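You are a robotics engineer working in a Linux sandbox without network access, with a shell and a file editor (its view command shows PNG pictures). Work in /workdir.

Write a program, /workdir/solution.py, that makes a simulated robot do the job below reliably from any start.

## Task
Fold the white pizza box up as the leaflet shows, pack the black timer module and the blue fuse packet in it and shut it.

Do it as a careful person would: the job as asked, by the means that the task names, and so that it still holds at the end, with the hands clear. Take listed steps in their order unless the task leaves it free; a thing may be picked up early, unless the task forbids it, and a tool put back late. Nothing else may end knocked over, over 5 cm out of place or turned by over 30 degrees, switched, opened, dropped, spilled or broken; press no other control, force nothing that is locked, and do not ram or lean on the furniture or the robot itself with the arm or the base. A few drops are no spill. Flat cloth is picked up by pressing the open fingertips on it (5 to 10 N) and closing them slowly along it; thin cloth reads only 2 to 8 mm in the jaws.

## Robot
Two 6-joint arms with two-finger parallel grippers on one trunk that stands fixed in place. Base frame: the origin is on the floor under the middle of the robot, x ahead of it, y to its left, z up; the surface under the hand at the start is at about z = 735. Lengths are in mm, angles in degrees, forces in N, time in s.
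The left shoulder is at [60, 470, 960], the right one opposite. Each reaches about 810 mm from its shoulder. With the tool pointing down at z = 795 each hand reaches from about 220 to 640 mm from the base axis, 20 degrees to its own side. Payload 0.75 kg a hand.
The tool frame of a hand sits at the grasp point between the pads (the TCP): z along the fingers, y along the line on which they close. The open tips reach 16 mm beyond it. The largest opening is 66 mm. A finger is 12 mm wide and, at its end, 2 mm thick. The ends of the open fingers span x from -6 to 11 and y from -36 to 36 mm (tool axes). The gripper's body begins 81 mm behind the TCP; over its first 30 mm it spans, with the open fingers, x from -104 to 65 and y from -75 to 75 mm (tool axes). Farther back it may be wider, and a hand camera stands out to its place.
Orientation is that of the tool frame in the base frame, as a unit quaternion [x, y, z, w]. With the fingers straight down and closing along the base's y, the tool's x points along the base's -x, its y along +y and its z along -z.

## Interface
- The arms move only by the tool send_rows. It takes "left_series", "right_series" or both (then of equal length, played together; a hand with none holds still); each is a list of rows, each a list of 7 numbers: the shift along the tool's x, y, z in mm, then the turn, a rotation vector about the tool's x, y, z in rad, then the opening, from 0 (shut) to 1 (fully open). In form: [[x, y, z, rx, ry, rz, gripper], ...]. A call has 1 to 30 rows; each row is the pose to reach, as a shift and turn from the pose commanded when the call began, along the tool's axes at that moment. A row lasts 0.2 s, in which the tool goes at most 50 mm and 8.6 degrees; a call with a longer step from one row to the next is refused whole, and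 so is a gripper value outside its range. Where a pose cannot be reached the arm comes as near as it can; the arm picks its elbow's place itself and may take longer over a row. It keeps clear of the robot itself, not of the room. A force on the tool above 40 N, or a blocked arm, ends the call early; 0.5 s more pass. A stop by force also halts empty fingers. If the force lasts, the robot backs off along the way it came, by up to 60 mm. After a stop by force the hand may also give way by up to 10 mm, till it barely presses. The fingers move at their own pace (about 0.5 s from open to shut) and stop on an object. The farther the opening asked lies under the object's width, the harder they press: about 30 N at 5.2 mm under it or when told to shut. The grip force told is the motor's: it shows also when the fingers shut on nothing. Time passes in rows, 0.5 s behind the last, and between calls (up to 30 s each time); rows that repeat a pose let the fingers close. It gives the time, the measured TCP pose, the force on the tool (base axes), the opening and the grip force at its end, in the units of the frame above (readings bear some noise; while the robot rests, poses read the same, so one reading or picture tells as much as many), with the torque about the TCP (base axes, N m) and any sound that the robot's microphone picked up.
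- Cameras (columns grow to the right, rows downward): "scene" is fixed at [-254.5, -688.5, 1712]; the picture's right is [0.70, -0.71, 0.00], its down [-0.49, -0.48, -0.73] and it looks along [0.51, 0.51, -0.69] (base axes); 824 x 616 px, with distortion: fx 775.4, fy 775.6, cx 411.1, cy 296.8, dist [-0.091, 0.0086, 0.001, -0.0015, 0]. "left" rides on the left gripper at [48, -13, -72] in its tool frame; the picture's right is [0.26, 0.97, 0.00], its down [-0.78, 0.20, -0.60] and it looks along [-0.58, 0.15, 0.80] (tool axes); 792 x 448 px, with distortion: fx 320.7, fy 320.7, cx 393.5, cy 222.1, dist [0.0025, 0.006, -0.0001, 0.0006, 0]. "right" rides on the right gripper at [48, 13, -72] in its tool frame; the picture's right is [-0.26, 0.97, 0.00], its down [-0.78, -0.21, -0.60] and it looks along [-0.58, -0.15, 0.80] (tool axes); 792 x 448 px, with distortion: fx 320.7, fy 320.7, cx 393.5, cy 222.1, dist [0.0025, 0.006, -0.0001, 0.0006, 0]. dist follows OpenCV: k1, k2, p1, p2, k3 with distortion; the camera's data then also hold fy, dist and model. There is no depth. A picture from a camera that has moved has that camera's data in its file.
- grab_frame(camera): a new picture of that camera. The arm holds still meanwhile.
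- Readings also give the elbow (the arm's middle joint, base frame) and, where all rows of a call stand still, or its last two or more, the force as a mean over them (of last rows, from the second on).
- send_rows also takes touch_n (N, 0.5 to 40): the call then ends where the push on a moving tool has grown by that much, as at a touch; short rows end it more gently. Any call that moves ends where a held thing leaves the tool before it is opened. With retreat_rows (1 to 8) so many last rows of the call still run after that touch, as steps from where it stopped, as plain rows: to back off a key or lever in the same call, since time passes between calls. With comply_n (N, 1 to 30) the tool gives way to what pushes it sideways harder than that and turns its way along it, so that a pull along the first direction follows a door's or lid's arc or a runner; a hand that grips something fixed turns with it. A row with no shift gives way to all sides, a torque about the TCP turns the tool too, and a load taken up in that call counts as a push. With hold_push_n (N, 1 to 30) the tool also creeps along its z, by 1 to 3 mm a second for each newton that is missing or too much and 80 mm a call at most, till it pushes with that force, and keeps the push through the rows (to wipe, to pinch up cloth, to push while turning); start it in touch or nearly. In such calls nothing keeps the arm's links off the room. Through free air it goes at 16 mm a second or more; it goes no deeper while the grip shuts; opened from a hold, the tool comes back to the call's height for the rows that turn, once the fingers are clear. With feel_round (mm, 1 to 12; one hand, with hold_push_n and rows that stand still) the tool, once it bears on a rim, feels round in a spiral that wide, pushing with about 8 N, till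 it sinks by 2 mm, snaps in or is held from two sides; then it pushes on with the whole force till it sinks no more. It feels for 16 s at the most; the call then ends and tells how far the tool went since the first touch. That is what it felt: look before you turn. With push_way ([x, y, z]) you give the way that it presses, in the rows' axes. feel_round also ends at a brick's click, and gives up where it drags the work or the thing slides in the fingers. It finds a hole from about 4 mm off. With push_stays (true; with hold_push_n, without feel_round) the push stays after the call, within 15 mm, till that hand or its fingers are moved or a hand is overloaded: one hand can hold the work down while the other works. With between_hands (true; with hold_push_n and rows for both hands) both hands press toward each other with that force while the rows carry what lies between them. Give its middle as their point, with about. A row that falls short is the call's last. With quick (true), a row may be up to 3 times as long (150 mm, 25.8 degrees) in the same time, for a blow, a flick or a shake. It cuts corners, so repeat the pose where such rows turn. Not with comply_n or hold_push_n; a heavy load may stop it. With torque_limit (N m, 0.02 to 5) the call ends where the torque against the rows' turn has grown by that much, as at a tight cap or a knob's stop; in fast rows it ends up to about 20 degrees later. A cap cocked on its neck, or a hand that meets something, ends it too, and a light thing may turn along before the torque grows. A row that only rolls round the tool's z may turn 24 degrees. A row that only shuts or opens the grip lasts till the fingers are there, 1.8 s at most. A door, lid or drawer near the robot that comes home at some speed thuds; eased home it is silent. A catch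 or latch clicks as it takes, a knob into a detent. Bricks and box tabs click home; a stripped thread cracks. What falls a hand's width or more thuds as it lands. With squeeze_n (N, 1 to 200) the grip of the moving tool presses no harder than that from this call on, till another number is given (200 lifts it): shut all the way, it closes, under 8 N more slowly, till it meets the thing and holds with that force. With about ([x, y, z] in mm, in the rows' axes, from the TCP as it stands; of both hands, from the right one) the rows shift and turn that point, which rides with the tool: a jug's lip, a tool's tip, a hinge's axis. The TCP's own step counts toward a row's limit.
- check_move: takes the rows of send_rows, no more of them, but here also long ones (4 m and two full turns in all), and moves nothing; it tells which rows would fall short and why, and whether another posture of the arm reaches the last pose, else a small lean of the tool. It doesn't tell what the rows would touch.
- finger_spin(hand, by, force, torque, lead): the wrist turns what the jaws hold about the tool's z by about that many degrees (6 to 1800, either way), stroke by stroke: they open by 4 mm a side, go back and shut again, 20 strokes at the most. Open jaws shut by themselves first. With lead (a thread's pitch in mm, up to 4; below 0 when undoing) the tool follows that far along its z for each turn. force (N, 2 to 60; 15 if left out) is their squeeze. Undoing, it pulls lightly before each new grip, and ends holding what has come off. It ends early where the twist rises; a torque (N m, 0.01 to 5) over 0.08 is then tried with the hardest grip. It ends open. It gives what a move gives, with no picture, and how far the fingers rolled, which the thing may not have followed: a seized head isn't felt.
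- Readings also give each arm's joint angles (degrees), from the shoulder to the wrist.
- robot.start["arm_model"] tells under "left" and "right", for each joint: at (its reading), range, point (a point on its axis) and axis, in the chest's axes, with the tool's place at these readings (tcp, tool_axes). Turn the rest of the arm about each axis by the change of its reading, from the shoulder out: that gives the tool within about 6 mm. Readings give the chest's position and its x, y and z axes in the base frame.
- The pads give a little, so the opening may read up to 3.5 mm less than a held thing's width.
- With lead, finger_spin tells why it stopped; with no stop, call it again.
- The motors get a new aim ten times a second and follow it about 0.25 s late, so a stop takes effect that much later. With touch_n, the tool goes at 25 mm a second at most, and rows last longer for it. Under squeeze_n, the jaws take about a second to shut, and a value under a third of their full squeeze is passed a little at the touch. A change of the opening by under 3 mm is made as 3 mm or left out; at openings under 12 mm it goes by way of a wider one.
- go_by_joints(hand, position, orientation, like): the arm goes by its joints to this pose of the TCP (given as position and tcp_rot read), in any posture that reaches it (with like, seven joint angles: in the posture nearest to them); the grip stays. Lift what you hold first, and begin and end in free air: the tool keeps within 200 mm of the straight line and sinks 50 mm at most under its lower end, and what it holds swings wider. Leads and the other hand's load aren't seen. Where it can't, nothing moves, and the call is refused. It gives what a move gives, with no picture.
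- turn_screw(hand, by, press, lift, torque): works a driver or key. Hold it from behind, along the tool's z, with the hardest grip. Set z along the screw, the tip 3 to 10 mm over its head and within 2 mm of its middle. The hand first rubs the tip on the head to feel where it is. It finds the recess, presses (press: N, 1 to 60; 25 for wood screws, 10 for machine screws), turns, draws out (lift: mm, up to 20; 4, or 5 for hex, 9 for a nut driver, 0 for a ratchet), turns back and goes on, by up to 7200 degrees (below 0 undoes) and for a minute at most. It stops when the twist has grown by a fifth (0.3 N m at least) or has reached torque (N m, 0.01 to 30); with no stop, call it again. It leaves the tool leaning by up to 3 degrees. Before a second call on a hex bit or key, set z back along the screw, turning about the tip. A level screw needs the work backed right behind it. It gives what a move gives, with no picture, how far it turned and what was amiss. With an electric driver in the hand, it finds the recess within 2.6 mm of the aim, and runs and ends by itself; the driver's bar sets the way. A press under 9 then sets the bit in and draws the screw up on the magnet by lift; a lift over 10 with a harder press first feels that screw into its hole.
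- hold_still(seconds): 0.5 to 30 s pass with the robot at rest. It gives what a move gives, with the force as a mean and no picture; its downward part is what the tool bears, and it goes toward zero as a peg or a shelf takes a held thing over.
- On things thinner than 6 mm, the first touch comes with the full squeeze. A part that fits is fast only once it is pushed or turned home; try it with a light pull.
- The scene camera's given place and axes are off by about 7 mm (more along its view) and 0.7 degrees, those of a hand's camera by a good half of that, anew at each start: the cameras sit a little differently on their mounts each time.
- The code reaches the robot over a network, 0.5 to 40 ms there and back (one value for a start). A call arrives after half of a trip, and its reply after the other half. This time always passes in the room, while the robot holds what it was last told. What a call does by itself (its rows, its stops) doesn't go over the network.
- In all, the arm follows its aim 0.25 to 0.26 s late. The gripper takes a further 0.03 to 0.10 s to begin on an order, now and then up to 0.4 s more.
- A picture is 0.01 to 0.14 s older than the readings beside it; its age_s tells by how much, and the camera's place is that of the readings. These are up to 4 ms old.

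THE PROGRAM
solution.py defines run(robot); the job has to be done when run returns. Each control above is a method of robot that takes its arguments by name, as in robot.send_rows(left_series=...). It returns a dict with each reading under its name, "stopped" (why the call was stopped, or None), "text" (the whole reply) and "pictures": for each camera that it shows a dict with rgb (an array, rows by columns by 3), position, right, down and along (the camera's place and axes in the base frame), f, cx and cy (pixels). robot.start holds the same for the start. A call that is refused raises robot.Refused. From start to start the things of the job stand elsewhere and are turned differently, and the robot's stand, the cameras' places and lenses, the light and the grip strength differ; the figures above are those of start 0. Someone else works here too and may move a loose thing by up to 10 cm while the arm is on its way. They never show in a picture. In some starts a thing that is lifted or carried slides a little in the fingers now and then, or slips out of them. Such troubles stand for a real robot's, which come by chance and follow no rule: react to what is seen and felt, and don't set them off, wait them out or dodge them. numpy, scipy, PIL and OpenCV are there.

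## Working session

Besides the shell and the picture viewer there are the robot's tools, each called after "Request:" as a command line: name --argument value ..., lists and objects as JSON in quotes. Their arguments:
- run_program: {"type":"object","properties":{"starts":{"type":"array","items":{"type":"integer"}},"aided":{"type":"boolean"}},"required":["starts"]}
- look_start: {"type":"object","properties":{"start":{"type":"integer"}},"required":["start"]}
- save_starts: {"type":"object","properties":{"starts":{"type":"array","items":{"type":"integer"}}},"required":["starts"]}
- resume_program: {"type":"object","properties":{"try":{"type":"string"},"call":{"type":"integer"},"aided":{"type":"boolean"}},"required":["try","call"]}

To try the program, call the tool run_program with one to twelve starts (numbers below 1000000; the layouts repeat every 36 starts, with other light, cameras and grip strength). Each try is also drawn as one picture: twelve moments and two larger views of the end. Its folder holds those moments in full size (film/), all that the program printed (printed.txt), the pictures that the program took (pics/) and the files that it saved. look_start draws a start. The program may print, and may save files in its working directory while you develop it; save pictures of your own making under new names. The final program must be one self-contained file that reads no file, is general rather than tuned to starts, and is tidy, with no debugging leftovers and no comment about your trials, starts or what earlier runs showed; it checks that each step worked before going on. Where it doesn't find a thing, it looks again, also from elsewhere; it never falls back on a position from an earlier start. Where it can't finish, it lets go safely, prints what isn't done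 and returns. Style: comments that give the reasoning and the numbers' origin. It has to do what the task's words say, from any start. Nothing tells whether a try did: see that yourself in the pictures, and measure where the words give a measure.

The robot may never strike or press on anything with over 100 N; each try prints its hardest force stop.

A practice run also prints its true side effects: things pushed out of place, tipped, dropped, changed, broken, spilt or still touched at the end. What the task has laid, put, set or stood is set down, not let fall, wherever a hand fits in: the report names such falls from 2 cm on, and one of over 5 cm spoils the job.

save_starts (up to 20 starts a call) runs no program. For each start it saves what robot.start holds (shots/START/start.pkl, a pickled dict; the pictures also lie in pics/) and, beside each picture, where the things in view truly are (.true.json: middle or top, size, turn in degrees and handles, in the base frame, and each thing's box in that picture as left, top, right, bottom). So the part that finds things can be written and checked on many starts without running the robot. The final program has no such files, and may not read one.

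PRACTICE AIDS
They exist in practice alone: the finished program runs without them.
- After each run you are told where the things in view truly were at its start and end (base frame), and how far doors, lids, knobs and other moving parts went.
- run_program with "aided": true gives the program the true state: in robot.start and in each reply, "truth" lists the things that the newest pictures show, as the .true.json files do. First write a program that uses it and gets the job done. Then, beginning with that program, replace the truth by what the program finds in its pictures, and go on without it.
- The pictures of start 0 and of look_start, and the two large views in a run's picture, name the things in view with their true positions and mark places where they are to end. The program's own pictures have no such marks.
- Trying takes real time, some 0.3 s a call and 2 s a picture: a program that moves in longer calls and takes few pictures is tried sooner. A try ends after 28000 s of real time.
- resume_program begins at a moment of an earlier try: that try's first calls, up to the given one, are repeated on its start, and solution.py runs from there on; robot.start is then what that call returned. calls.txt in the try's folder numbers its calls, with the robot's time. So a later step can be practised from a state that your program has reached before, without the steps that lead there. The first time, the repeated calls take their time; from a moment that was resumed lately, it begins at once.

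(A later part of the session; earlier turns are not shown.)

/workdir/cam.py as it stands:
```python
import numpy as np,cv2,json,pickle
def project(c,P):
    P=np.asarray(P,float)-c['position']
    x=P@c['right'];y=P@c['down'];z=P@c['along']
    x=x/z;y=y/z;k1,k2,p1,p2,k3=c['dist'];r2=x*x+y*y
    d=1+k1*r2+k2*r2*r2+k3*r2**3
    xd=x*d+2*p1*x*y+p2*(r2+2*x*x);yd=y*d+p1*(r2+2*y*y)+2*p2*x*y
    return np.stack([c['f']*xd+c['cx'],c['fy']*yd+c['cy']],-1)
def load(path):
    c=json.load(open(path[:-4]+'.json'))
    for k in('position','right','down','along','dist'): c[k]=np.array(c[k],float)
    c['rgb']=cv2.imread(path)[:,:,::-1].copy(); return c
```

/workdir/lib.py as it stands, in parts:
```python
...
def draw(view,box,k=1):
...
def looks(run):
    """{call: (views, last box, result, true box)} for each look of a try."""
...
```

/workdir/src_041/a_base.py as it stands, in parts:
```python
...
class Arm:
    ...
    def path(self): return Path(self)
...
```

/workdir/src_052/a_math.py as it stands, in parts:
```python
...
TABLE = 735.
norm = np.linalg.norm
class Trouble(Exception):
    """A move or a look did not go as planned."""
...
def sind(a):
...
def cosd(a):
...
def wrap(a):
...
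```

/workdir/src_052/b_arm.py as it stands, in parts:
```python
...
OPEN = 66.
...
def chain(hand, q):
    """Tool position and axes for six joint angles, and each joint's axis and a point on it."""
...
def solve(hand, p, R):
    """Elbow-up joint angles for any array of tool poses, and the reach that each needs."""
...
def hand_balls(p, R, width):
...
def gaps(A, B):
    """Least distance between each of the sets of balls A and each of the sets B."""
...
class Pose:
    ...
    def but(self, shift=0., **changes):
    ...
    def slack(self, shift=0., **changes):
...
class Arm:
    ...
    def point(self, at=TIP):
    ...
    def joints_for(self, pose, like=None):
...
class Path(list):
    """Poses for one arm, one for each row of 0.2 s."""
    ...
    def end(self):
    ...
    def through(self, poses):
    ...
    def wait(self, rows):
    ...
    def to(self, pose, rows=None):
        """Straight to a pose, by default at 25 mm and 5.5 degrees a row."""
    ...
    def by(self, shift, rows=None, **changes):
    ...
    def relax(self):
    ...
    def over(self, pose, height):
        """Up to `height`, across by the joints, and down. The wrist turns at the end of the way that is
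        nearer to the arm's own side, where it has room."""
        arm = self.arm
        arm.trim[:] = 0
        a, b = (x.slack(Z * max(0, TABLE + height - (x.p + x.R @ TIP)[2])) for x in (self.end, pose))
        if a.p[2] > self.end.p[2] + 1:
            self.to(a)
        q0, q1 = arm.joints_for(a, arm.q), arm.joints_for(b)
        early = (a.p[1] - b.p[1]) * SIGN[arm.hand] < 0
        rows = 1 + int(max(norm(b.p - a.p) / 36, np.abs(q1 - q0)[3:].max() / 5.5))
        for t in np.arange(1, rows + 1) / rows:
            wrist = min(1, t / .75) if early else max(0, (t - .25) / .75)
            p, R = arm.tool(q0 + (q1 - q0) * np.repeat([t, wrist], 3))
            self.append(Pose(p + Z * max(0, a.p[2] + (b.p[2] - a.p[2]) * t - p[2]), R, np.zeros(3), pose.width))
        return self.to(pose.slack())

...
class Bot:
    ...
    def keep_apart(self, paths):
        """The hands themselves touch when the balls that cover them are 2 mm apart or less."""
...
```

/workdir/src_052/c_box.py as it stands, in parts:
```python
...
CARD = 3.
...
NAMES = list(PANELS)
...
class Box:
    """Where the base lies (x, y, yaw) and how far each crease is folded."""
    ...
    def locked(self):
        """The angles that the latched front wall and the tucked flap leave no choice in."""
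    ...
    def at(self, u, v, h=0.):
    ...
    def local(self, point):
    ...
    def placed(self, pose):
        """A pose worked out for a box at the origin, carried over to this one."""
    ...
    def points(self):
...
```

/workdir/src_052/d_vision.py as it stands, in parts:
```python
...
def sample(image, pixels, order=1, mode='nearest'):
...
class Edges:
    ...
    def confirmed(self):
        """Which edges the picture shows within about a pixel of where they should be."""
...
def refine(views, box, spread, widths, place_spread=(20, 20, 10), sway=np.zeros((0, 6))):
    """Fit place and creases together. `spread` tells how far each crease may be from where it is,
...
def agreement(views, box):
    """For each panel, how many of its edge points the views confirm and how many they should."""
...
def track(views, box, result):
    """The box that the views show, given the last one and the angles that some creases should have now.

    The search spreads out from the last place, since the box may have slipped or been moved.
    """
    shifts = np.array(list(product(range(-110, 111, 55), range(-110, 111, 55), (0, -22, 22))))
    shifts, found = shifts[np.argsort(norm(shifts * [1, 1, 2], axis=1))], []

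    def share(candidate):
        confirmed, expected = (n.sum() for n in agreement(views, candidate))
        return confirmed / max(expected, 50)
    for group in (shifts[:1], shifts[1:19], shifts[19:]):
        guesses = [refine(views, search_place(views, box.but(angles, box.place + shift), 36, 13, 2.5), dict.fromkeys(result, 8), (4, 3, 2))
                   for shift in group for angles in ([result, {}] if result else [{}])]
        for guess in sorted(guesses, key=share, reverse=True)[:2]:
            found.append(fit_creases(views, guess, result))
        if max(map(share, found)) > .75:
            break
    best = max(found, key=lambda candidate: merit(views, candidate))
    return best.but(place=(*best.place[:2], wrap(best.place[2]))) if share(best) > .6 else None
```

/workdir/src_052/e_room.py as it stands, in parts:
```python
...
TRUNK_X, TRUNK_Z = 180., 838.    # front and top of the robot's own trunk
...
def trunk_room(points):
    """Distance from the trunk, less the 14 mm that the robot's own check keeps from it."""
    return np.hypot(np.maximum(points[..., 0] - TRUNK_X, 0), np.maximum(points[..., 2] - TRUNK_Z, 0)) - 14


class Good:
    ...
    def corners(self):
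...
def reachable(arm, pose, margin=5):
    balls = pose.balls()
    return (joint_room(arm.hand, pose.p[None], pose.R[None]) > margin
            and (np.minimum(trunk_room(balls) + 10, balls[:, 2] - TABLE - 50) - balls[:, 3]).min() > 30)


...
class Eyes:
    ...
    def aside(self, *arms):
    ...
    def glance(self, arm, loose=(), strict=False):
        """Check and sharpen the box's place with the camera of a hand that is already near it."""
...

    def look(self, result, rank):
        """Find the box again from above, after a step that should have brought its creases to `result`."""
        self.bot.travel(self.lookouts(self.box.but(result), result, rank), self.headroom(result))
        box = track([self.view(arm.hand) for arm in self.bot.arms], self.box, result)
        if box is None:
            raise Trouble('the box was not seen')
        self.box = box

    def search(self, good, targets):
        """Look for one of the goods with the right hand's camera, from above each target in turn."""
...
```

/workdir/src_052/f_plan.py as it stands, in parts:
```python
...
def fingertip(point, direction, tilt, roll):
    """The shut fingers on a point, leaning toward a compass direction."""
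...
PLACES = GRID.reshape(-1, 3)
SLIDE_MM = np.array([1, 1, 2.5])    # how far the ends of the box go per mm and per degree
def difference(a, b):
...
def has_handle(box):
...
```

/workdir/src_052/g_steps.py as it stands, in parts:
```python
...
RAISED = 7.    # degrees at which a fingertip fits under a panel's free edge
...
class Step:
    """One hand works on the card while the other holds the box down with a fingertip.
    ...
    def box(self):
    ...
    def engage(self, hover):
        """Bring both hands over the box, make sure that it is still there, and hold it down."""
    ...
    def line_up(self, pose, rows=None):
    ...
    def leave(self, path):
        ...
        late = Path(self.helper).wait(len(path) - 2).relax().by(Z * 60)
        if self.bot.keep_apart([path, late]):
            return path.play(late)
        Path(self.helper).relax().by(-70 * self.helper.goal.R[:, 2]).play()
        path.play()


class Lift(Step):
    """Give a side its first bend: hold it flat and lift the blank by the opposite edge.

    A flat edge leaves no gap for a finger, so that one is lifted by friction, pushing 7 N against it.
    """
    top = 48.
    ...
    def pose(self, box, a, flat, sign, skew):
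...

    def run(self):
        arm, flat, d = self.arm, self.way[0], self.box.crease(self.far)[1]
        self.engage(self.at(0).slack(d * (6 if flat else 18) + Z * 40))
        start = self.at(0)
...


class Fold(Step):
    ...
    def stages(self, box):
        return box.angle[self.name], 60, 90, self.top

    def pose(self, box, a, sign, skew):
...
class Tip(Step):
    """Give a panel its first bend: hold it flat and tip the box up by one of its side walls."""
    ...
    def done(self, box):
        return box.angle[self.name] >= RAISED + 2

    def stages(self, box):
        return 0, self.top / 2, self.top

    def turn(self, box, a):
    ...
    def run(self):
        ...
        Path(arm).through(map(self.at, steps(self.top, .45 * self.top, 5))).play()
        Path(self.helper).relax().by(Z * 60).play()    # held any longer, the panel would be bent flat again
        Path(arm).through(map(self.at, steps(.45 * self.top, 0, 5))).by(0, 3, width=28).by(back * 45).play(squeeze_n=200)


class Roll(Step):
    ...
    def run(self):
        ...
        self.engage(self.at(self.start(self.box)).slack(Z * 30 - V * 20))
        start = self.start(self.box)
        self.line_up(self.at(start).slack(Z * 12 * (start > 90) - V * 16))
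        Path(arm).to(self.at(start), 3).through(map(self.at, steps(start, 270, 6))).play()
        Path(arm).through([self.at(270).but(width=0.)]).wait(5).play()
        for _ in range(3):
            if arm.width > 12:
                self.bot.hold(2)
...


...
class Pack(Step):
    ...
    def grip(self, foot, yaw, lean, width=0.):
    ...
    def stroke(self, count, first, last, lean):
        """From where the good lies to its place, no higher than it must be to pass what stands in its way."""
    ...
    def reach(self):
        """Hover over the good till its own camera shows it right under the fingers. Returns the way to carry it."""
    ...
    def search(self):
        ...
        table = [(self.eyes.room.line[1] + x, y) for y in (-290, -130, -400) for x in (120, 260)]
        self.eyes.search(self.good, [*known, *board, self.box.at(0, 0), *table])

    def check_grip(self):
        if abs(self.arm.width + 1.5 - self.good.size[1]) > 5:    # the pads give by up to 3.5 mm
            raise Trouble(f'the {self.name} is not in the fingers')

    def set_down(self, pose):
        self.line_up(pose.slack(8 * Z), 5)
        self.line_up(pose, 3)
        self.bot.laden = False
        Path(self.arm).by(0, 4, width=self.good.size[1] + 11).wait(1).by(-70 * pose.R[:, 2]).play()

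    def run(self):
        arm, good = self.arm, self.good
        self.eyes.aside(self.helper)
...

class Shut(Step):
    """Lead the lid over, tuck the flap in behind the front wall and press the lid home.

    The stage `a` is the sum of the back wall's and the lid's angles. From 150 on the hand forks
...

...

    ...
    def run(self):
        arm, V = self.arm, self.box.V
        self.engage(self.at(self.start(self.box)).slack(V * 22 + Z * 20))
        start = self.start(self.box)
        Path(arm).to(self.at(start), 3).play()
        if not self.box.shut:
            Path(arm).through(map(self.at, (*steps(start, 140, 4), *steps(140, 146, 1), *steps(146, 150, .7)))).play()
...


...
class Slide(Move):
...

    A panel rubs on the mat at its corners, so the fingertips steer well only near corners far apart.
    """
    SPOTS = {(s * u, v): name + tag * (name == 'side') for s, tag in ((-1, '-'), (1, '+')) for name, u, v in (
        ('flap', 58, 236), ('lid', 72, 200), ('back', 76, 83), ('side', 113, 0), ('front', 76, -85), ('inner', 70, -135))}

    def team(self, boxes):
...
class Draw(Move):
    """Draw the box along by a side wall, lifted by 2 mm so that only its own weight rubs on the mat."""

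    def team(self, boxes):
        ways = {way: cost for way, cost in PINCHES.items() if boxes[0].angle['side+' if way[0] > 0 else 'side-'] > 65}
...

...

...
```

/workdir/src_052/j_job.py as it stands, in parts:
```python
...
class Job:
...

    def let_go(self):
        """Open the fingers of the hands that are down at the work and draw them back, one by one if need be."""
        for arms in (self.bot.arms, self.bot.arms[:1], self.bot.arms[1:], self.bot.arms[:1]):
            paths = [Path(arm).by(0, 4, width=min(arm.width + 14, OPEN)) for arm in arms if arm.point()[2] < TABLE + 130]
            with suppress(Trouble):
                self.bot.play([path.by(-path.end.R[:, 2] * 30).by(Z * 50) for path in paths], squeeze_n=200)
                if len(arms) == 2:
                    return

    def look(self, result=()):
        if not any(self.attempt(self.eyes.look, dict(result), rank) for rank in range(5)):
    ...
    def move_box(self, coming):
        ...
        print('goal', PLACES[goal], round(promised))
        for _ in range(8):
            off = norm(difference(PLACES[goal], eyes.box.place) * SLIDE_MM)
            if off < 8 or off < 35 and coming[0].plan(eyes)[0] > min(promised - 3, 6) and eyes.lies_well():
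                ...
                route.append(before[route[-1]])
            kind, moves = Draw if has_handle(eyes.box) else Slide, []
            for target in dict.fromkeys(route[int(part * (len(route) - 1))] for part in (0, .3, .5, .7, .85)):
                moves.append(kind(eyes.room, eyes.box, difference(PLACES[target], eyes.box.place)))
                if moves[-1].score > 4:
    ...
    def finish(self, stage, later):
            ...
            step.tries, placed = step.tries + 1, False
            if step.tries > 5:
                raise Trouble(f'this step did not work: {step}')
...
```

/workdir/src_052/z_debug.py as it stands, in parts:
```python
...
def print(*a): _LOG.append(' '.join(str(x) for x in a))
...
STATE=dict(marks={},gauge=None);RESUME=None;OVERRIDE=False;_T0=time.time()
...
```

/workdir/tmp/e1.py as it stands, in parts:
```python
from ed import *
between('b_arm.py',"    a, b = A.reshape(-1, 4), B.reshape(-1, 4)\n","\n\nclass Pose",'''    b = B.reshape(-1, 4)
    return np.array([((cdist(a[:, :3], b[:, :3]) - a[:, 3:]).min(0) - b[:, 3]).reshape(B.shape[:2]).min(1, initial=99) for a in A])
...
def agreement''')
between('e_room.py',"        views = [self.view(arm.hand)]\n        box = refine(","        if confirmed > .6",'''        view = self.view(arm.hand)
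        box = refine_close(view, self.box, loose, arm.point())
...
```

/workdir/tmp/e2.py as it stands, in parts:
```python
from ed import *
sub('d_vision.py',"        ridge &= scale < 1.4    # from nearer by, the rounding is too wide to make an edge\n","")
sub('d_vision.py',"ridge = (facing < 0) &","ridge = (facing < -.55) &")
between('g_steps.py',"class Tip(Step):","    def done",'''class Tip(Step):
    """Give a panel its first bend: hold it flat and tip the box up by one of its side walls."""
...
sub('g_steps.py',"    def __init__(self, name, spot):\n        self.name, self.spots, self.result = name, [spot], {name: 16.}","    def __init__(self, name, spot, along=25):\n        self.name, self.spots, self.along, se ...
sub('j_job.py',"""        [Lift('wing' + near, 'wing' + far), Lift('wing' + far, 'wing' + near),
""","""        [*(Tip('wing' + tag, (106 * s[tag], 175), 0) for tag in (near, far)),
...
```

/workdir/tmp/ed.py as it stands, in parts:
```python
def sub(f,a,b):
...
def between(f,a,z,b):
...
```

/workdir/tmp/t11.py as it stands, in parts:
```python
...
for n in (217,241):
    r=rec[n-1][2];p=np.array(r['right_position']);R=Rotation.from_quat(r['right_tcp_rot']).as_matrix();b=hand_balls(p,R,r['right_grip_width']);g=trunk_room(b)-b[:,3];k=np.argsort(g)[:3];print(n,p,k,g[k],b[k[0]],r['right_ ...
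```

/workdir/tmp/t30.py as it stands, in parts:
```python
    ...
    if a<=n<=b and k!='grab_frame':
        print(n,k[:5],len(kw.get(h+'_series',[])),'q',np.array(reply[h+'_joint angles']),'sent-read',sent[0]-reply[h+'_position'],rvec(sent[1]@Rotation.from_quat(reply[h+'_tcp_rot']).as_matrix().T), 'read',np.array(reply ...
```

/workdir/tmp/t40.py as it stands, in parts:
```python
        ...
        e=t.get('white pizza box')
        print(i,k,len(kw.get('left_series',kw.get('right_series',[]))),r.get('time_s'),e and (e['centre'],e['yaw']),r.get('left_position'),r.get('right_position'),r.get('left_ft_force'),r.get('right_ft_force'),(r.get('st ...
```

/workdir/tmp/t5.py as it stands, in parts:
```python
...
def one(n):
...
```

```bash
cd /workdir && cat > tmp/t41.py <<'EOF'
import pickle,sys,numpy as np
np.set_printoptions(precision=0,suppress=True)
for run in sys.argv[1:]:
    R=pickle.load(open(f'/workdir/runs/{run}/rec.pkl','rb'))
    for j,(k,kw,r) in enumerate(R,1):
        if any('reach' in a for a in r):
            print(run,[(a[:10],b[:90]) for a,b in r.items() if 'reach' in a])
            for i in range(j-3,j+2):
                k,kw,r=R[i-1]
                if 'left_position' in r: print('  ',i,k[:5],len(kw.get('left_series',[])),len(kw.get('right_series',[])),*(np.array(r[h+n]) for h in('left','right') for n in('_position','_joint angles')))
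EOF
python3 tmp/t41.py 052_start10 052_start7 052_start2 052_start11 | cut -c1-230; grep -l "\[key\].*hand o" runs/051*/log.txt; grep -h "^Trying" runs/051*/log.txt | cut -c1-120
```

```text
052_start10 [('left hand ', 'row 13 (row 13: joint 6 at its end (1 is at the shoulder); short by 23.0 mm and 8.0 degree')]
   292 send_ 11 11 [310.  24. 813.] [ 73.  35.   0.  98. -54.  42. 106.] [347. -67. 827.] [46. 33.  0. 91. 27. 52. 43.]
   293 send_ 30 30 [412. 165. 932.] [ 54.  14.   0. 104. -42.  50.  63.] [ 300. -186. 1022.] [ 49.  -7.   0. 107.   1.  64. -43.]
   294 send_ 30 30 [ 417.  103. 1105.] [  35.    3.    0.   93.   44.   45. -104.] [ 300. -126. 1020.] [ 55.   2.   0.  97.  -1.  65. -36.]
   295 send_ 30 30 [ 553.  192. 1163.] [  37.    5.    0.   91.  118.  -26. -175.] [ 300. -125. 1021.] [ 56.   2.   0.  97.  -1.  65. -36.]
   296 go_by 0 0 [ 553.  193. 1162.] [  37.    5.    0.   91.  118.  -26. -175.] [ 300. -125. 1021.] [ 56.   2.   0.  97.  -1.  65. -36.]
052_start7 [('left hand ', 'row 19 (row 19: joint 6 at its end (1 is at the shoulder); short by 3.0 mm and 8.0 degrees')]
   199 send_ 30 30 [327. 107. 874.] [ 49.  27.   0.  89.  12.  67. 122.] [ 362. -131. 1084.] [ 50.   8.   0.  76.  -3.  80. -56.]
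   200 send_ 30 30 [290.  76. 833.] [ 54.  34.   0.  85.  13.  69. 175.] [ 362. -131. 1084.] [ 50.   8.   0.  76.  -3.  80. -56.]
   201 go_by 0 0 [290.  76. 833.] [ 54.  34.   0.  85.  13.  69. 175.] [ 362. -131. 1084.] [ 50.   8.   0.  76.  -3.  80. -56.]
052_start7 [('left hand ', 'row 8 (row 8: joint 6 at its end (1 is at the shoulder); short by 17.0 mm and 1.0 degrees)')]
   200 send_ 30 30 [290.  76. 833.] [ 54.  34.   0.  85.  13.  69. 175.] [ 362. -131. 1084.] [ 50.   8.   0.  76.  -3.  80. -56.]
   201 go_by 0 0 [290.  76. 833.] [ 54.  34.   0.  85.  13.  69. 175.] [ 362. -131. 1084.] [ 50.   8.   0.  76.  -3.  80. -56.]
   202 go_by 0 0 [290.  76. 833.] [ 54.  34.   0.  85.  13.  69. 175.] [ 362. -131. 1084.] [ 50.   8.   0.  76.  -3.  80. -56.]
   203 send_ 9 0 [299.  79. 879.] [ 53.  31.   0.  81.  13.  76. 175.] [ 362. -131. 1085.] [ 50.   8.   0.  76.  -3.  80. -56.]
   204 go_by 0 0 [299.  79. 880.] [ 53.  31.   0.  81.  13.  76. 175.] [ 362. -131. 1085.] [ 50.   8.   0.  76.  -3.  80. -56.]
052_start7 [('left hand ', 'row 7 (row 7: joint 6 at its end (1 is at the shoulder); short by 9.0 mm and 1.0 degrees)')]
   203 send_ 9 0 [299.  79. 879.] [ 53.  31.   0.  81.  13.  76. 175.] [ 362. -131. 1085.] [ 50.   8.   0.  76.  -3.  80. -56.]
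   204 go_by 0 0 [299.  79. 880.] [ 53.  31.   0.  81.  13.  76. 175.] [ 362. -131. 1085.] [ 50.   8.   0.  76.  -3.  80. -56.]
   205 go_by 0 0 [299.  79. 880.] [ 53.  31.   0.  81.  13.  76. 175.] [ 362. -131. 1085.] [ 50.   8.   0.  76.  -3.  80. -56.]
   206 send_ 9 0 [308.  82. 916.] [ 52.  30.   0.  76.  12.  83. 175.] [ 361. -131. 1085.] [ 50.   8.   0.  76.  -3.  80. -56.]
   207 go_by 0 0 [308.  82. 916.] [ 52.  30.   0.  76.  12.  83. 175.] [ 361. -131. 1085.] [ 50.   8.   0.  76.  -3.  80. -56.]
052_start2 [('left hand ', "row 5 (row 5: the arm would meet the robot's body; short by 8.0 mm and 1.0 degrees)")]
   318 send_ 30 30 [380.  38. 908.] [ 66.  26.   0.  95. -54.  44.  93.] [ 329. -104.  792.] [ 43.  31.   0. 106.  41.  40.  19.]
   319 send_ 13 13 [298.   6. 779.] [ 75.  40.   0.  97. -64.  38. 112.] [ 329. -104.  792.] [ 43.  31.   0. 106.  41.  40.  19.]
   321 send_ 6 0 [295.  10. 754.] [ 75.  43.   0.  98. -67.  36. 116.] [ 329. -105.  791.] [ 43.  31.   0. 106.  41.  40.  19.]
   322 go_by 0 0 [296.  10. 754.] [ 75.  43.   0.  98. -67.  36. 115.] [ 329. -105.  791.] [ 43.  31.   0. 106.  41.  40.  19.]
052_start2 [('left hand ', "row 6 (row 6: the arm would meet the robot's body; short by 7.0 mm and 0.0 degrees)")]
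   321 send_ 6 0 [295.  10. 754.] [ 75.  43.   0.  98. -67.  36. 116.] [ 329. -105.  791.] [ 43.  31.   0. 106.  41.  40.  19.]
   322 go_by 0 0 [296.  10. 754.] [ 75.  43.   0.  98. -67.  36. 115.] [ 329. -105.  791.] [ 43.  31.   0. 106.  41.  40.  19.]
   323 go_by 0 0 [296.   9. 755.] [ 75.  43.   0.  98. -67.  36. 116.] [ 328. -106.  791.] [ 43.  31.   0. 106.  41.  40.  19.]
   324 send_ 9 9 [280.  13. 772.] [ 77.  40.   0. 100. -65.  38. 115.] [ 334. -119.  818.] [ 41.  26.   0. 107.  38.  43.  21.]
   325 go_by 0 0 [280.  12. 772.] [ 77.  39.   0. 100. -66.  38. 115.] [ 334. -119.  818.] [ 41.  26.   0. 107.  38.  43.  21.]
052_start2 [('left hand ', "row 5 (row 5: the arm would meet the robot's body; short by 15.0 mm and 0.0 degrees)")]
   324 send_ 9 9 [280.  13. 772.] [ 77.  40.   0. 100. -65.  38. 115.] [ 334. -119.  818.] [ 41.  26.   0. 107.  38.  43.  21.]
   325 go_by 0 0 [280.  12. 772.] [ 77.  39.   0. 100. -66.  38. 115.] [ 334. -119.  818.] [ 41.  26.   0. 107.  38.  43.  21.]
   326 go_by 0 0 [280.  13. 772.] [ 77.  39.   0. 100. -65.  38. 115.] [ 334. -120.  818.] [ 41.  26.   0. 107.  38.  43.  21.]
   327 send_ 9 0 [280.  14. 772.] [ 77.  39.   0. 100. -65.  38. 114.] [ 334. -120.  818.] [ 41.  26.   0. 107.  38.  43.  21.]
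   328 go_by 0 0 [280.  14. 772.] [ 77.  39.   0. 100. -65.  38. 114.] [ 334. -120.  818.] [ 41.  26.   0. 107.  38.  43.  21.]
052_start2 [('left hand ', "row 5 (row 5: the arm would meet the robot's body; short by 17.0 mm and 0.0 degrees)")]
   328 go_by 0 0 [280.  14. 772.] [ 77.  39.   0. 100. -65.  38. 114.] [ 334. -120.  818.] [ 41.  26.   0. 107.  38.  43.  21.]
   329 go_by 0 0 [280.  14. 772.] [ 77.  39.   0. 100. -65.  38. 114.] [ 334. -120.  818.] [ 41.  26.   0. 107.  38.  43.  21.]
   330 send_ 0 9 [280.  14. 772.] [ 77.  39.   0. 100. -65.  38. 114.] [ 341. -134.  894.] [ 39.  17.   0. 104.  31.  54.  29.]
   331 send_ 9 0 [279.  14. 772.] [ 77.  39.   0. 100. -64.  38. 114.] [ 342. -134.  894.] [ 39.  17.   0. 104.  31.  54.  29.]
   332 go_by 0 0 [280.  14. 772.] [ 77.  39.   0. 100. -65.  38. 114.] [ 342. -134.  895.] [ 39.  17.   0. 104.  31.  54.  29.]
052_start11 [('left hand ', 'row 28 (row 28: the arm would meet the other arm; short by 6.0 mm and 0.0 degrees)')]
   380 send_ 0 6 [356. 162. 836.] [ 38.  16.   0. 129.  90.  19. -45.] [336. -81. 750.] [ 45.  49.   0.  79.  27.  65. 149.]
   382 send_ 3 0 [358. 152. 782.] [ 38.  26.   0. 128. 117.  21. -73.] [336. -81. 750.] [ 45.  49.   0.  79.  27.  65. 149.]
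   383 send_ 29 0 [358. -63. 929.] [63. 39.  0. 60. -8. 58. 65.] [336. -81. 750.] [ 45.  49.   0.  79.  27.  65. 149.]
   384 go_by 0 0 [358. -62. 929.] [63. 39.  0. 60. -8. 58. 65.] [336. -81. 750.] [ 45.  49.   0.  79.  27.  65. 149.]
runs/051_start10/log.txt
Trying again: the box is no longer where it was
Trying again: the box was not seen
Trying again: the box was not seen
Trying again: row 6 (row 6: the arm would meet the robot's body; short by 4.0 mm and 0.0 degrees)
Trying again: the box is no longer where it was
Trying again: stopped in row 6 (left hand): the force on the tool passed its limit at 40 N (the readings are from after 
Trying again: stopped in row 8 (left hand): the force on the tool passed its limit at 48 N (the readings are from after 
Trying again: stopped in row 8 (left hand): the force on the tool passed its limit at 42 N (the readings are from after 
Trying again: the box is no longer where it was
Trying again: the box is no longer where it was
Trying again: stopped in row 7 (left hand): the force on the tool passed its limit at 46 N (the readings are from after 
Trying again: stopped in row 8 (left hand): the force on the tool passed its limit at 43 N (the readings are from after 
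Trying again: stopped in row 7 (left hand): the force on the tool passed its limit at 40 N (the readings are from after 
Trying again: stopped in row 8 (left hand): the force on the tool passed its limit at 43 N (the readings are from after 
Trying again: the box is no longer where it was
Trying again: the arms would touch
Trying again: the arms would touch
Trying again: stopped in row 7 (left hand): the force on the tool passed its limit at 41 N (the readings are from after 
Trying again: the box is no longer where it was
Trying again: the box is no longer where it was
Trying again: the flap did not go in
Trying again: the box is no longer where it was
Trying again: the flap did not go in
Trying again: the box is no longer where it was
```

```bash
cd /workdir && cat > tmp/t42.py <<'EOF'
from lib import *
ims=[]
for spec in sys.argv[1:]:
    run,n=spec.split(':');L=looks(run+'/'*0);views,box,result,t=L[int(n)]
    b=t.but(t.locked());c,e=agreement(views,b);print(spec,c.sum(),e.sum(),{NAMES[i]:(int(c[i]),int(e[i])) for i in range(len(NAMES)) if e[i]})
    b2=refine(views,b,{},(2.5,1.6));c,e=agreement(views,b2);print('   refined',c.sum(),e.sum(),b2.place-b.place,{n:round(b2.angle[n]-t.angle[n]) for n in NAMES if abs(b2.angle[n]-t.angle[n])>2})
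    ims.append(np.hstack([draw(v,b2) for v in views]))
cv2.imwrite('/workdir/tmp/o.png',np.vstack(ims))
EOF
./py tmp/t42.py 052_start14:533 052_start11:477
```

```text
052_start14:533 75.0 275 {'base': (0, 1), 'front': (0, 3), 'top': (6, 70), 'back': (0, 4), 'lid': (57, 126), 'side-': (0, 32), 'back ear-': (0, 1), 'side+': (12, 38)}
   refined 161.0 276 [ 1.  -1.4  0.2] {'top': -3, 'inner': 3, 'lid': 3, 'flap': 3}
052_start11:477 202.0 366 {'base': (1, 1), 'front': (0, 4), 'top': (77, 107), 'back': (0, 4), 'lid': (94, 173), 'side-': (30, 38), 'back ear-': (0, 1), 'side+': (0, 38)}
   refined 214.0 366 [ 0.4 -0.9  0.1] {'flap': 2}
```

View /workdir/tmp/o.png

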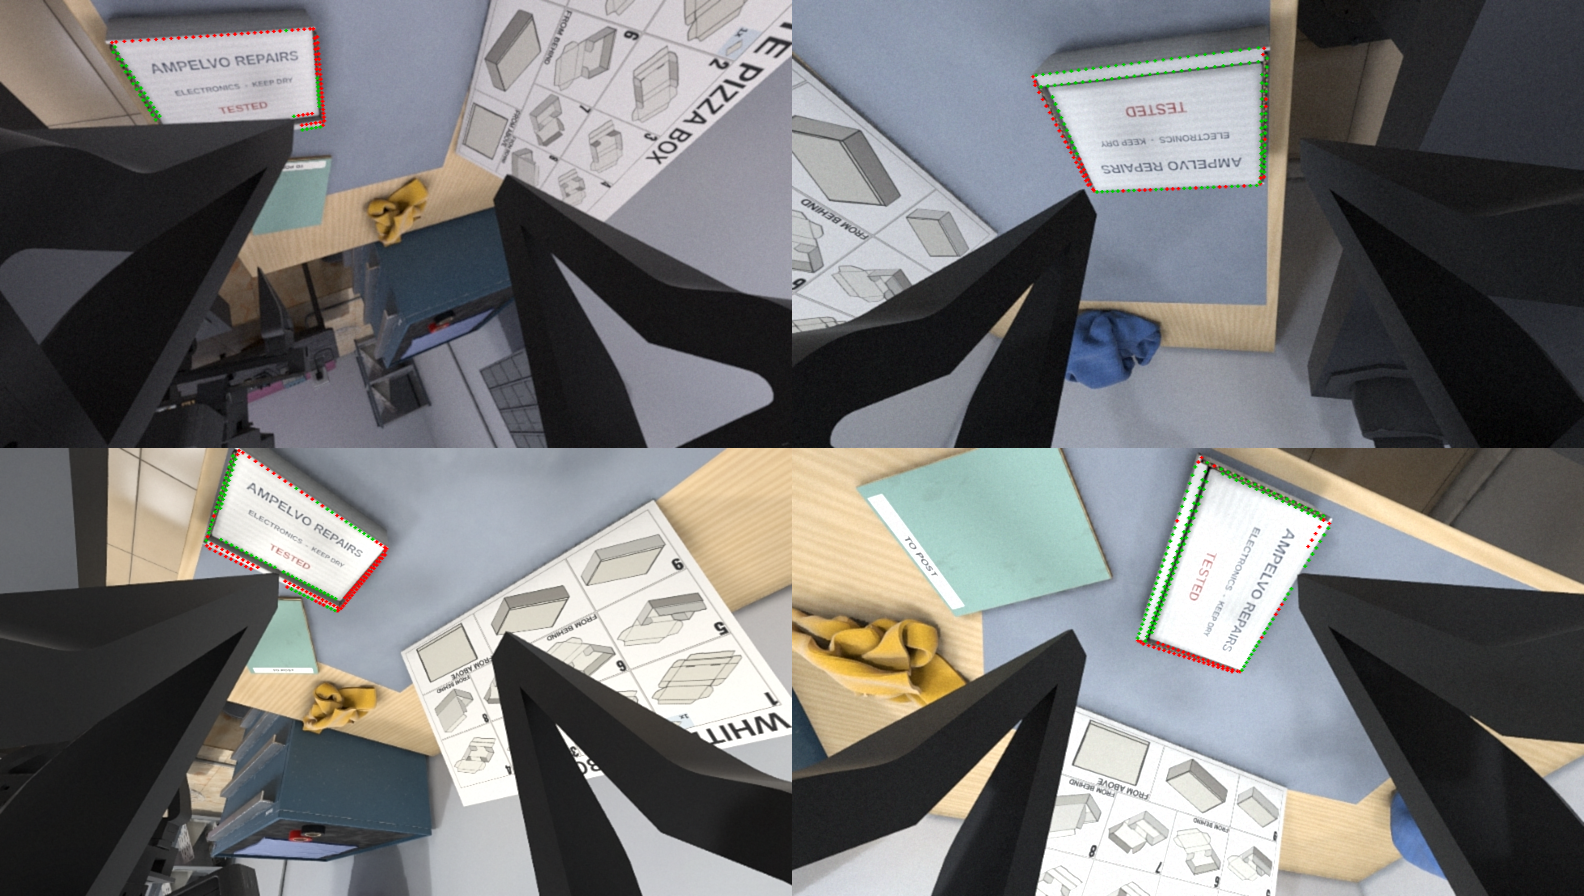

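```bash
cd /workdir && cat > tmp/t43.py <<'EOF'
from lib import *
for d in sorted(glob.glob('/workdir/runs/04[4-9]*')+glob.glob('/workdir/runs/05*')):
    try: rec=pickle.load(open(d+'/rec.pkl','rb'))
    except OSError: continue
    for i,(k,kw,r) in enumerate(rec,1):
        for a,b in r.items():
            if 'reach' in a and "robot's body" in b:
                h=a.split()[0];p=np.array(r[h+'_position']);R=Rotation.from_quat(r[h+'_tcp_rot']).as_matrix();B=hand_balls(p,R,r[h+'_grip_width']);t=trunk_room(B)-B[:,3];j=t.argmin()
                print(d[-11:],i,h,b[b.index('short'):][:16],'room %.0f'%t.min(),'ball',j,B[j],'tilt %.0f'%np.degrees(np.arccos(-R[2,2])),'F',r[h+'_ft_force'][2])
EOF
./py tmp/t43.py; cat > tmp/t44.py <<'EOF'
from lib import *
for run,n,name,hand,way,hold in (('052_start11',182,'front','left',(-1,-1,0),((0,-88),120,15,90)),('052_start14',210,'front','left',(-1,-1,0),((0,-88),120,15,90)),('052_start2',226,'front','right',(1,1,0),((0,-88),60,15,-90))):
    st=pickle.load(open(f'/workdir/runs/{run}/state.pkl','rb'));m=max(k for k in st['marks'] if k<=n);box=Box(*st['truth'][m]);s=Tip('front',(0,-88))
    def balls(h,pose):
        elbow,wrist=chain(h,solve(h,pose.p,pose.R)[0])[3][2:4]
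        return np.vstack([pose.balls(),[[*(wrist+(elbow-wrist)*t),36] for t in (.15,.3,.45)]])
    other='left' if hand=='right' else 'right';H=box.placed(fingertip(Box().at(*hold[0],CARD),*hold[1:]))
    print(run,box.place)
    for a,sh in ((0,0*Z),(19,0*Z),(42,0*Z),(19,60*Z),(0,60*Z),(19,-70*H.R[:,2]),(0,-70*H.R[:,2])):
        A,B=balls(hand,s.pose(box,a,*way)),balls(other,H.but(sh));print('  ',a,sh,gaps(A[None,:-3],B[None,:-3])[0],gaps(A[None],B[None])[0])
EOF
./py tmp/t44.py
```

```text
044_start33 217 right short by 17.0 mm room -11 ball 5 [ 178.6 -209.2  861.3   20. ] tilt 44 F 0.0
044_start33 241 right short by 14.0 mm room -12 ball 5 [ 181.7 -207.6  860.1   20. ] tilt 44 F 1.1
051_start10 178 right short by 4.0 mm  room -0 ball 9 [213.9  47.7 814.9  20. ] tilt 40 F 19.8
052_start14 65 right short by 7.0 mm  room 1 ball 9 [215.3  23.6 828.8  20. ] tilt 20 F 15.3
/052_start2 321 left short by 8.0 mm  room -5 ball 12 [210.7  33.3 781.3  22. ] tilt 40 F 8.4
/052_start2 324 left short by 7.0 mm  room -20 ball 12 [195.6  36.5 799.3  22. ] tilt 40 F -2.3
/052_start2 327 left short by 15.0 mm room -21 ball 12 [195.3  37.5 799.4  22. ] tilt 40 F -1.3
/052_start2 331 left short by 17.0 mm room -21 ball 12 [195.   37.2 799.7  22. ] tilt 39 F -1.3
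052_start11 [394.9   0.3 -88.4]
   0 [0. 0. 0.] [46.9] [46.9]
   19 [0. 0. 0.] [13.2] [13.2]
   42 [0. 0. 0.] [11.1] [11.1]
   19 [ 0.  0. 60.] [9.1] [9.1]
   0 [ 0.  0. 60.] [55.2] [55.2]
   19 [-15.4  -9.5  67.6] [28.4] [28.4]
   0 [-15.4  -9.5  67.6] [74.5] [74.5]
052_start14 [382.1 -39.4 -90.5]
   0 [0. 0. 0.] [45.2] [45.2]
   19 [0. 0. 0.] [11.7] [11.7]
   42 [0. 0. 0.] [9.3] [9.3]
   19 [ 0.  0. 60.] [8.4] [8.4]
   0 [ 0.  0. 60.] [54.1] [54.1]
   19 [-15.8  -8.9  67.6] [27.6] [27.6]
   0 [-15.8  -8.9  67.6] [73.5] [73.5]
052_start2 [ 381.4   20.  -100.6]
   0 [0. 0. 0.] [45.7] [45.7]
   19 [0. 0. 0.] [12.2] [12.2]
   42 [0. 0. 0.] [9.8] [9.8]
   19 [ 0.  0. 60.] [8.6] [8.6]
   0 [ 0.  0. 60.] [54.4] [54.4]
   19 [-13.8  11.8  67.6] [27.9] [27.9]
   0 [-13.8  11.8  67.6] [73.8] [73.8]
```

```bash
cd /workdir && python3 - <<'EOF'
import glob,re
lo=[];n=0
for f in sorted(glob.glob('runs/052*/log.txt')):
    step='';k=0
    for l in open(f):
        if l.startswith(('STEP','slide')): step=' '.join(l.split()[:3])[:22];k=0
        if m:=re.match(r'\s+glance (\d+) (\w+) (\d+)/(\d+)',l):
            k+=1;n+=1;c,e=int(m[3]),int(m[4])
            if c<.62*e or e<8: lo.append(f'{f[9:16]}#{m[1]} {step} k{k} {c}/{e}')
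print(n,len(lo));print('\n'.join(lo))
EOF
```

```text
511 18
start10#222 STEP roll front k2 23/38
start10#477 STEP shut lid k2 1/1
start11#185 STEP tip front k1 9/15
start11#446 STEP shut lid k2 1/1
start12#583 STEP shut lid k2 1/1
start13#253 STEP roll front k2 3/19
start13#460 STEP raise back k1 7/7
start13#533 STEP shut lid k2 1/1
start14#305 STEP tip flap k2 13/38
start14#503 STEP shut lid k2 1/1
start2/#258 STEP roll front k2 8/28
start2/#572 STEP shut lid k2 0/9
start28#299 STEP roll front k2 5/6
start28#533 STEP shut lid k2 1/1
start3/#261 STEP tip flap k2 12/35
start3/#507 STEP shut lid k2 1/1
start7/#497 STEP shut lid k2 0/2
start8/#578 STEP shut lid k2 1/1
```

```bash
cd /workdir/tmp && cat > e53.py <<'EOF'
from ed import *
# wrist bookkeeping along a path
sub('b_arm.py',"""        q0, q1 = arm.joints_for(a, arm.q), arm.joints_for(b)
""","""        q0, q1 = arm.q, arm.joints_for(b)
        for passed in (*self[::4], a):    # the wrist may have turned far on the path so far
            q0 = arm.joints_for(passed, q0)
""")
# helper release
sub('g_steps.py',"""        if self.bot.keep_apart([path, late]):
            return path.play(late)
        Path(self.helper).relax().by(-70 * self.helper.goal.R[:, 2]).play()
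        path.play()
""","""        if self.bot.keep_apart([path, late]):
            path.play(late)
        else:
            self.release()
            path.play()

    def release(self):
        \"\"\"The holding hand backs off along its fingers, or straight up if the other hand is in that way.\"\"\"
        back, up = (Path(self.helper).relax().by(way) for way in (-70 * self.helper.goal.R[:, 2], 60 * Z))
        (back if self.bot.keep_apart([back]) else up).play()
""")
sub('g_steps.py',"""        Path(self.helper).relax().by(Z * 60).play()    # held any longer, the panel would be bent flat again
""","""        self.release()    # held any longer, the panel would be bent flat again
""")
sub('g_steps.py',"""        return box.angle[self.name] >= RAISED + 2

    def stages(self, box):
        return 0, self.top / 2, self.top
""","""        return box.angle[self.name] >= RAISED + 2

    def stages(self, box):
        return np.linspace(0, self.top, 6)
""")
sub('g_steps.py',"        return box.angle[self.name], 60, 90, self.top\n","        return box.angle[self.name], 60, 90, (90 + self.top) / 2, self.top\n")
# trunk
sub('e_room.py','''    """Distance from the trunk, less the 14 mm that the robot's own check keeps from it."""''',
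 '''    """Distance from the trunk, less the 14 mm that the robot's own check keeps from it and the 6 mm
    by which a pressing hand is commanded beyond its place."""''')
sub('e_room.py',"np.maximum(points[..., 2] - TRUNK_Z, 0)) - 14","np.maximum(points[..., 2] - TRUNK_Z, 0)) - 20")
sub('e_room.py',"trunk_room(balls) + 10,","trunk_room(balls) + 16,")
# shut box
sub('d_vision.py',"""    return best.but(place=(*best.place[:2], wrap(best.place[2]))) if share(best) > .6 else None
""","""    # The shut box shows mostly thin edges, of which fewer are confirmed.
    return best.but(place=(*best.place[:2], wrap(best.place[2]))) if share(best) > (.5 if best.shut else .6) else None
""")
sub('g_steps.py',"""        self.engage(self.at(self.start(self.box)).slack(V * 22 + Z * 20))
        start = self.start(self.box)
        Path(arm).to(self.at(start), 3).play()
""","""        start = self.start(self.box)
        # A lid that has sprung back half way is seen only to about 10 degrees.
        self.engage(self.at(start).slack(V * (45 if 70 < start < 160 else 22) + Z * 20))
        start = self.start(self.box)
        Path(arm).to(self.at(start), 4).play()
""")
# pack
between('g_steps.py',"    def run(self):\n        arm, good = self.arm, self.good\n","\n\nclass Shut",'''    def carry(self, way):
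        arm, good = self.arm, self.good
        grip, *carry, _ = self.stroke(int(norm(self.box.local(good.foot)) / 16) + 4, *way)
        ready = grip.but(width=good.size[1] + 18)    # no wider, since it may lie near a wall
        self.line_up(ready.but(-22 * grip.R[:, 2]))
        self.line_up(ready, 3)
        Path(arm).through([grip]).wait(5).play(squeeze_n=good.squeeze)
        self.check_grip()
        try:
            self.bot.laden = True
            Path(arm).to(carry[0], 4).through(carry).play()
            self.check_grip()
            self.eyes.glance(arm, strict=True)
            self.set_down(self.stroke(2, *way)[-1])
        except Trouble:
            self.bot.hold(1.5)    # time for empty fingers to shut
            if self.bot.laden and self.holding():    # then it goes back where it lay
                nearest = int(np.argmin([norm(pose.point[:2] - arm.point()[:2]) for pose in carry]))
                Path(arm).to(carry[nearest], 5).through(carry[nearest::-1]).play()
                self.set_down(grip)
            raise
        finally:
            self.bot.laden, good.foot = False, arm.point()

    def run(self):
        self.eyes.aside(self.helper)
        self.search()
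        if not self.packed:    # it may have slipped into its place on an earlier try
            self.carry(self.reach())
            self.search()
''')
between('g_steps.py',"        self.eyes.search(self.good, [*known","    def set_down",'''        self.eyes.search(self.good, [*known, *board, self.box.at(0, 0), *table])
        u, v, _ = self.box.local(self.good.corners()).T
        print('    packed', u, v)
        # It has to lie in its own half, clear of where the wings and the flap come down.
        self.packed = (np.abs(u * np.sign(self.u) - 36) < 42).all() and -31 < v.min() and v.max() < 56

    def holding(self):
        return abs(self.arm.width + 1.5 - self.good.size[1]) < 5    # the pads give by up to 3.5 mm

    def check_grip(self):
        if not self.holding():
            raise Trouble(f'the {self.name} is not in the fingers')

''')
# slides
sub('g_steps.py',"""    A panel rubs on the mat at its corners, so the fingertips steer well only near corners far apart.
    \"\"\"
""","""    A panel rubs on the mat at its corners, so the fingertips steer well only near corners far apart.
    One of them may slip, so a stroke is kept too short to shove anything far.
    \"\"\"
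    longest = 100.
""")
sub('g_steps.py',"""only its own weight rubs on the mat.\"\"\"
""","""only its own weight rubs on the mat.\"\"\"
    longest = np.inf
""")
sub('j_job.py',"""            kind, moves = Draw if has_handle(eyes.box) else Slide, []
""","""            kind, moves = Draw if has_handle(eyes.box) else Slide, []
            route = [i for i in route if norm(difference(PLACES[i], eyes.box.place) * SLIDE_MM) < kind.longest] or [route[-1]]
""")
sub('j_job.py',"        for _ in range(8):\n            off","        for _ in range(12):\n            off")
between('j_job.py',"    def let_go(self):","    def look(",'''    def let_go(self):
        """Open the fingers of the hands that are down at the work and draw them back, or else straight up one by one."""
        for arms, back in ((self.bot.arms, 30), (self.bot.arms[:1], 0), (self.bot.arms[1:], 0), (self.bot.arms[:1], 0)):
            paths = [Path(arm).by(0, 4, width=min(arm.width + 14, OPEN)) for arm in arms if arm.point()[2] < TABLE + 130]
            with suppress(Trouble):
                self.bot.play([path.by(-path.end.R[:, 2] * back).by(Z * 50) for path in paths], squeeze_n=200)
                if back:
                    return

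''')
sub('j_job.py',"step.tries > 5","step.tries > 7")
EOF
python3 e53.py && cd .. && cat > exp.py <<'EOF'

# ---------------- injected troubles (practice only)
import random
_INJ={}
def _rng(self): 
    if 'r' not in _INJ: _INJ['r']=random.Random(int(STATE['place'][0]*1000))
    return _INJ['r']
def _once(k):
    first=k not in _INJ;_INJ[k]=1;return first
# 1. the box is not where it is believed to be
_perform=Step.perform
def perform(self,eyes,*a):
    r=_rng(self);_INJ.setdefault('when',r.sample(['lift side+','fold side-','ear front ear-','ear back ear+','tip front','roll front','fold flap','tip wing-','fold wing+','raise back','pack timer module','shut lid'],2))
    if str(self) in _INJ['when'] and _once('box'+str(self)):
        ang=r.uniform(0,360);d=r.uniform(30,70);m=np.array([d*cosd(ang),d*sind(ang),r.uniform(-8,8)]);print('Trying INJECT box belief',m)
        eyes.box=eyes.box.but(place=eyes.box.place+m)
    _perform(self,eyes,*a)
Step.perform=perform
# 2. a good slips out on its way
_play=Bot.play
def play(self,paths,**o):
    if self.laden and len(paths)==1 and len(paths[0])>12 and _rng(self).random()<.6 and _INJ.get('drops',0)<2:
        _INJ['drops']=_INJ.get('drops',0)+1;p=paths[0];k=_rng(self).randrange(5,len(p)+1);print('Trying INJECT drop at',k,len(p),p[k-1].point)
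        self.laden=False;_play(self,[Path(p.arm).through(p[:k])]);_play(self,[Path(p.arm).by(0,3,width=60)]);_play(self,[Path(p.arm).by(0,1,width=60)]);self.laden=True
        raise Trouble('injected drop')
    _play(self,paths,**o)
Bot.play=play
# 3. the tuck fails once
_steer=Shut.steer
def steer(self,goals,within,rounds):
    _INJ['n']=_INJ.get('n',0)+1;_INJ.setdefault('stop',_rng(self).choice([2,3,4,5,6]))
    if _INJ['n']==_INJ['stop']: raise Trouble('INJECT tuck %d'%_INJ['n'])
    return _steer(self,goals,within,rounds)
Shut.steer=steer
EOF
./mk.sh && sed -n '/^class Pack/,/^class Shut/p' src/g_steps.py | sed -n 28,75p; cat tmp/t5.py
```

```text
            away = np.maximum(norm(card[:, :2] - point[:2], axis=1) - 52, 0)
            point[2] = max(TABLE + 36, (card[:, 2] + 11 - away).max())
            poses.append(self.grip(point, first + (last - first) * t, lean))
        return [self.grip(foot, first, lean), *poses, self.grip(spot, last, lean)]

    def reach(self):
        """Hover over the good till its own camera shows it right under the fingers. Returns the way to carry it."""
        arm, good, eyes = self.arm, self.good, self.eyes
        for _ in range(3):
            square = (self.box.place[2] - good.yaw + 45) % 90 - 45
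            ways = {(first, first + square + turn, lean): abs(lean) / 4 + abs(square + turn) / 60 for first, turn, lean
                    in product((good.yaw, good.yaw + 180), range(-180, 181, 90), self.LEANS)}
            team = Team(Strokes(ways, lambda *way: self.stroke(6, *way), self.box.standing()), hands=('right',))
            score, _, (first, last, lean), _ = team.choose(eyes.room, (0, 0, 0))
            print('    way', round(score), round(first), round(last), lean)
            if score < -15:
                break
            foot, yaw, grip = good.foot, good.yaw, self.grip(good.foot, first, lean, OPEN)
            self.bot.travel({arm: grip.slack(-80 * grip.R[:, 2])}, eyes.headroom())
            if not good.find(eyes.view('right'), foot, self.box):
                self.search()
            turned = (good.yaw - yaw + 90) % 180 - 90
            if norm(good.foot - foot) < 12 and abs(turned) < 12:
                return first + turned, last, lean
        raise Trouble(f'the {self.name} could not be reached')

    def search(self):
        known = [] if self.good.foot is None else [self.good.foot]
        board = [] if self.eyes.room.board is None else [self.eyes.room.board]
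        table = [(self.eyes.room.line[1] + x, y) for y in (-290, -130, -400) for x in (120, 260)]
        self.eyes.search(self.good, [*known, *board, self.box.at(0, 0), *table])
        u, v, _ = self.box.local(self.good.corners()).T
        print('    packed', u, v)
        # It has to lie in its own half, clear of where the wings and the flap come down.
        self.packed = (np.abs(u * np.sign(self.u) - 36) < 42).all() and -31 < v.min() and v.max() < 56

    def holding(self):
        return abs(self.arm.width + 1.5 - self.good.size[1]) < 5    # the pads give by up to 3.5 mm

    def check_grip(self):
        if not self.holding():
            raise Trouble(f'the {self.name} is not in the fingers')

    def set_down(self, pose):
        self.line_up(pose.slack(8 * Z), 5)
        self.line_up(pose, 3)
        self.bot.laden = False
        Path(self.arm).by(0, 4, width=self.good.size[1] + 11).wait(1).by(-70 * pose.R[:, 2]).play()
from lib import *
from multiprocessing import Pool
import io,contextlib
def one(n):
  out=io.StringIO()
  with contextlib.redirect_stdout(out):
    f=f'tmp/room_{n}.pkl' if '_' not in n else sorted(glob.glob(f'runs/{n.split("_")[0]}_start{n.split("_")[1]}'))[0]+'/state.pkl'
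    st=pickle.load(open(f,'rb'));room=Room.__new__(Room);room.__dict__.update(st['room'])
    J=Job.__new__(Job);J.eyes=e=Eyes.__new__(Eyes);e.room=room;e.box=Box(st['place']);e.look=lambda *a:None;t=time.process_time();log=[f'== {n} {e.box.place} {room.line[1]:.0f} {room.board}\n']
    def sl(self,eyes): eyes.box=eyes.box.but(place=eyes.box.place+self.move);log.append(f'\n  {type(self).__name__}({self.score:.0f})->{np.int32(np.round(eyes.box.place))}')
    Slide.perform=Draw.perform=sl
    def pf(self,eyes,*a): log.append(f'{str(self)[:14].replace(" ","")}={self.plan(eyes)[0]:.0f}{a[0][0]}');eyes.box=eyes.box.but(self.result);self.packed=True
    Step.perform=pf
    L=leaflet(e.box)
    try:
      for i,stage in enumerate(L): J.finish(stage,sum(L[i+1:],[]))
    except Trouble as x: log.append(f'TROUBLE {x}')
  return ' '.join(log)+f' [{time.process_time()-t:.0f} s]'
with Pool(2) as p:
    for t in p.imap(one,sys.argv[1:]): print(t.replace('\n \n','\n'))
```

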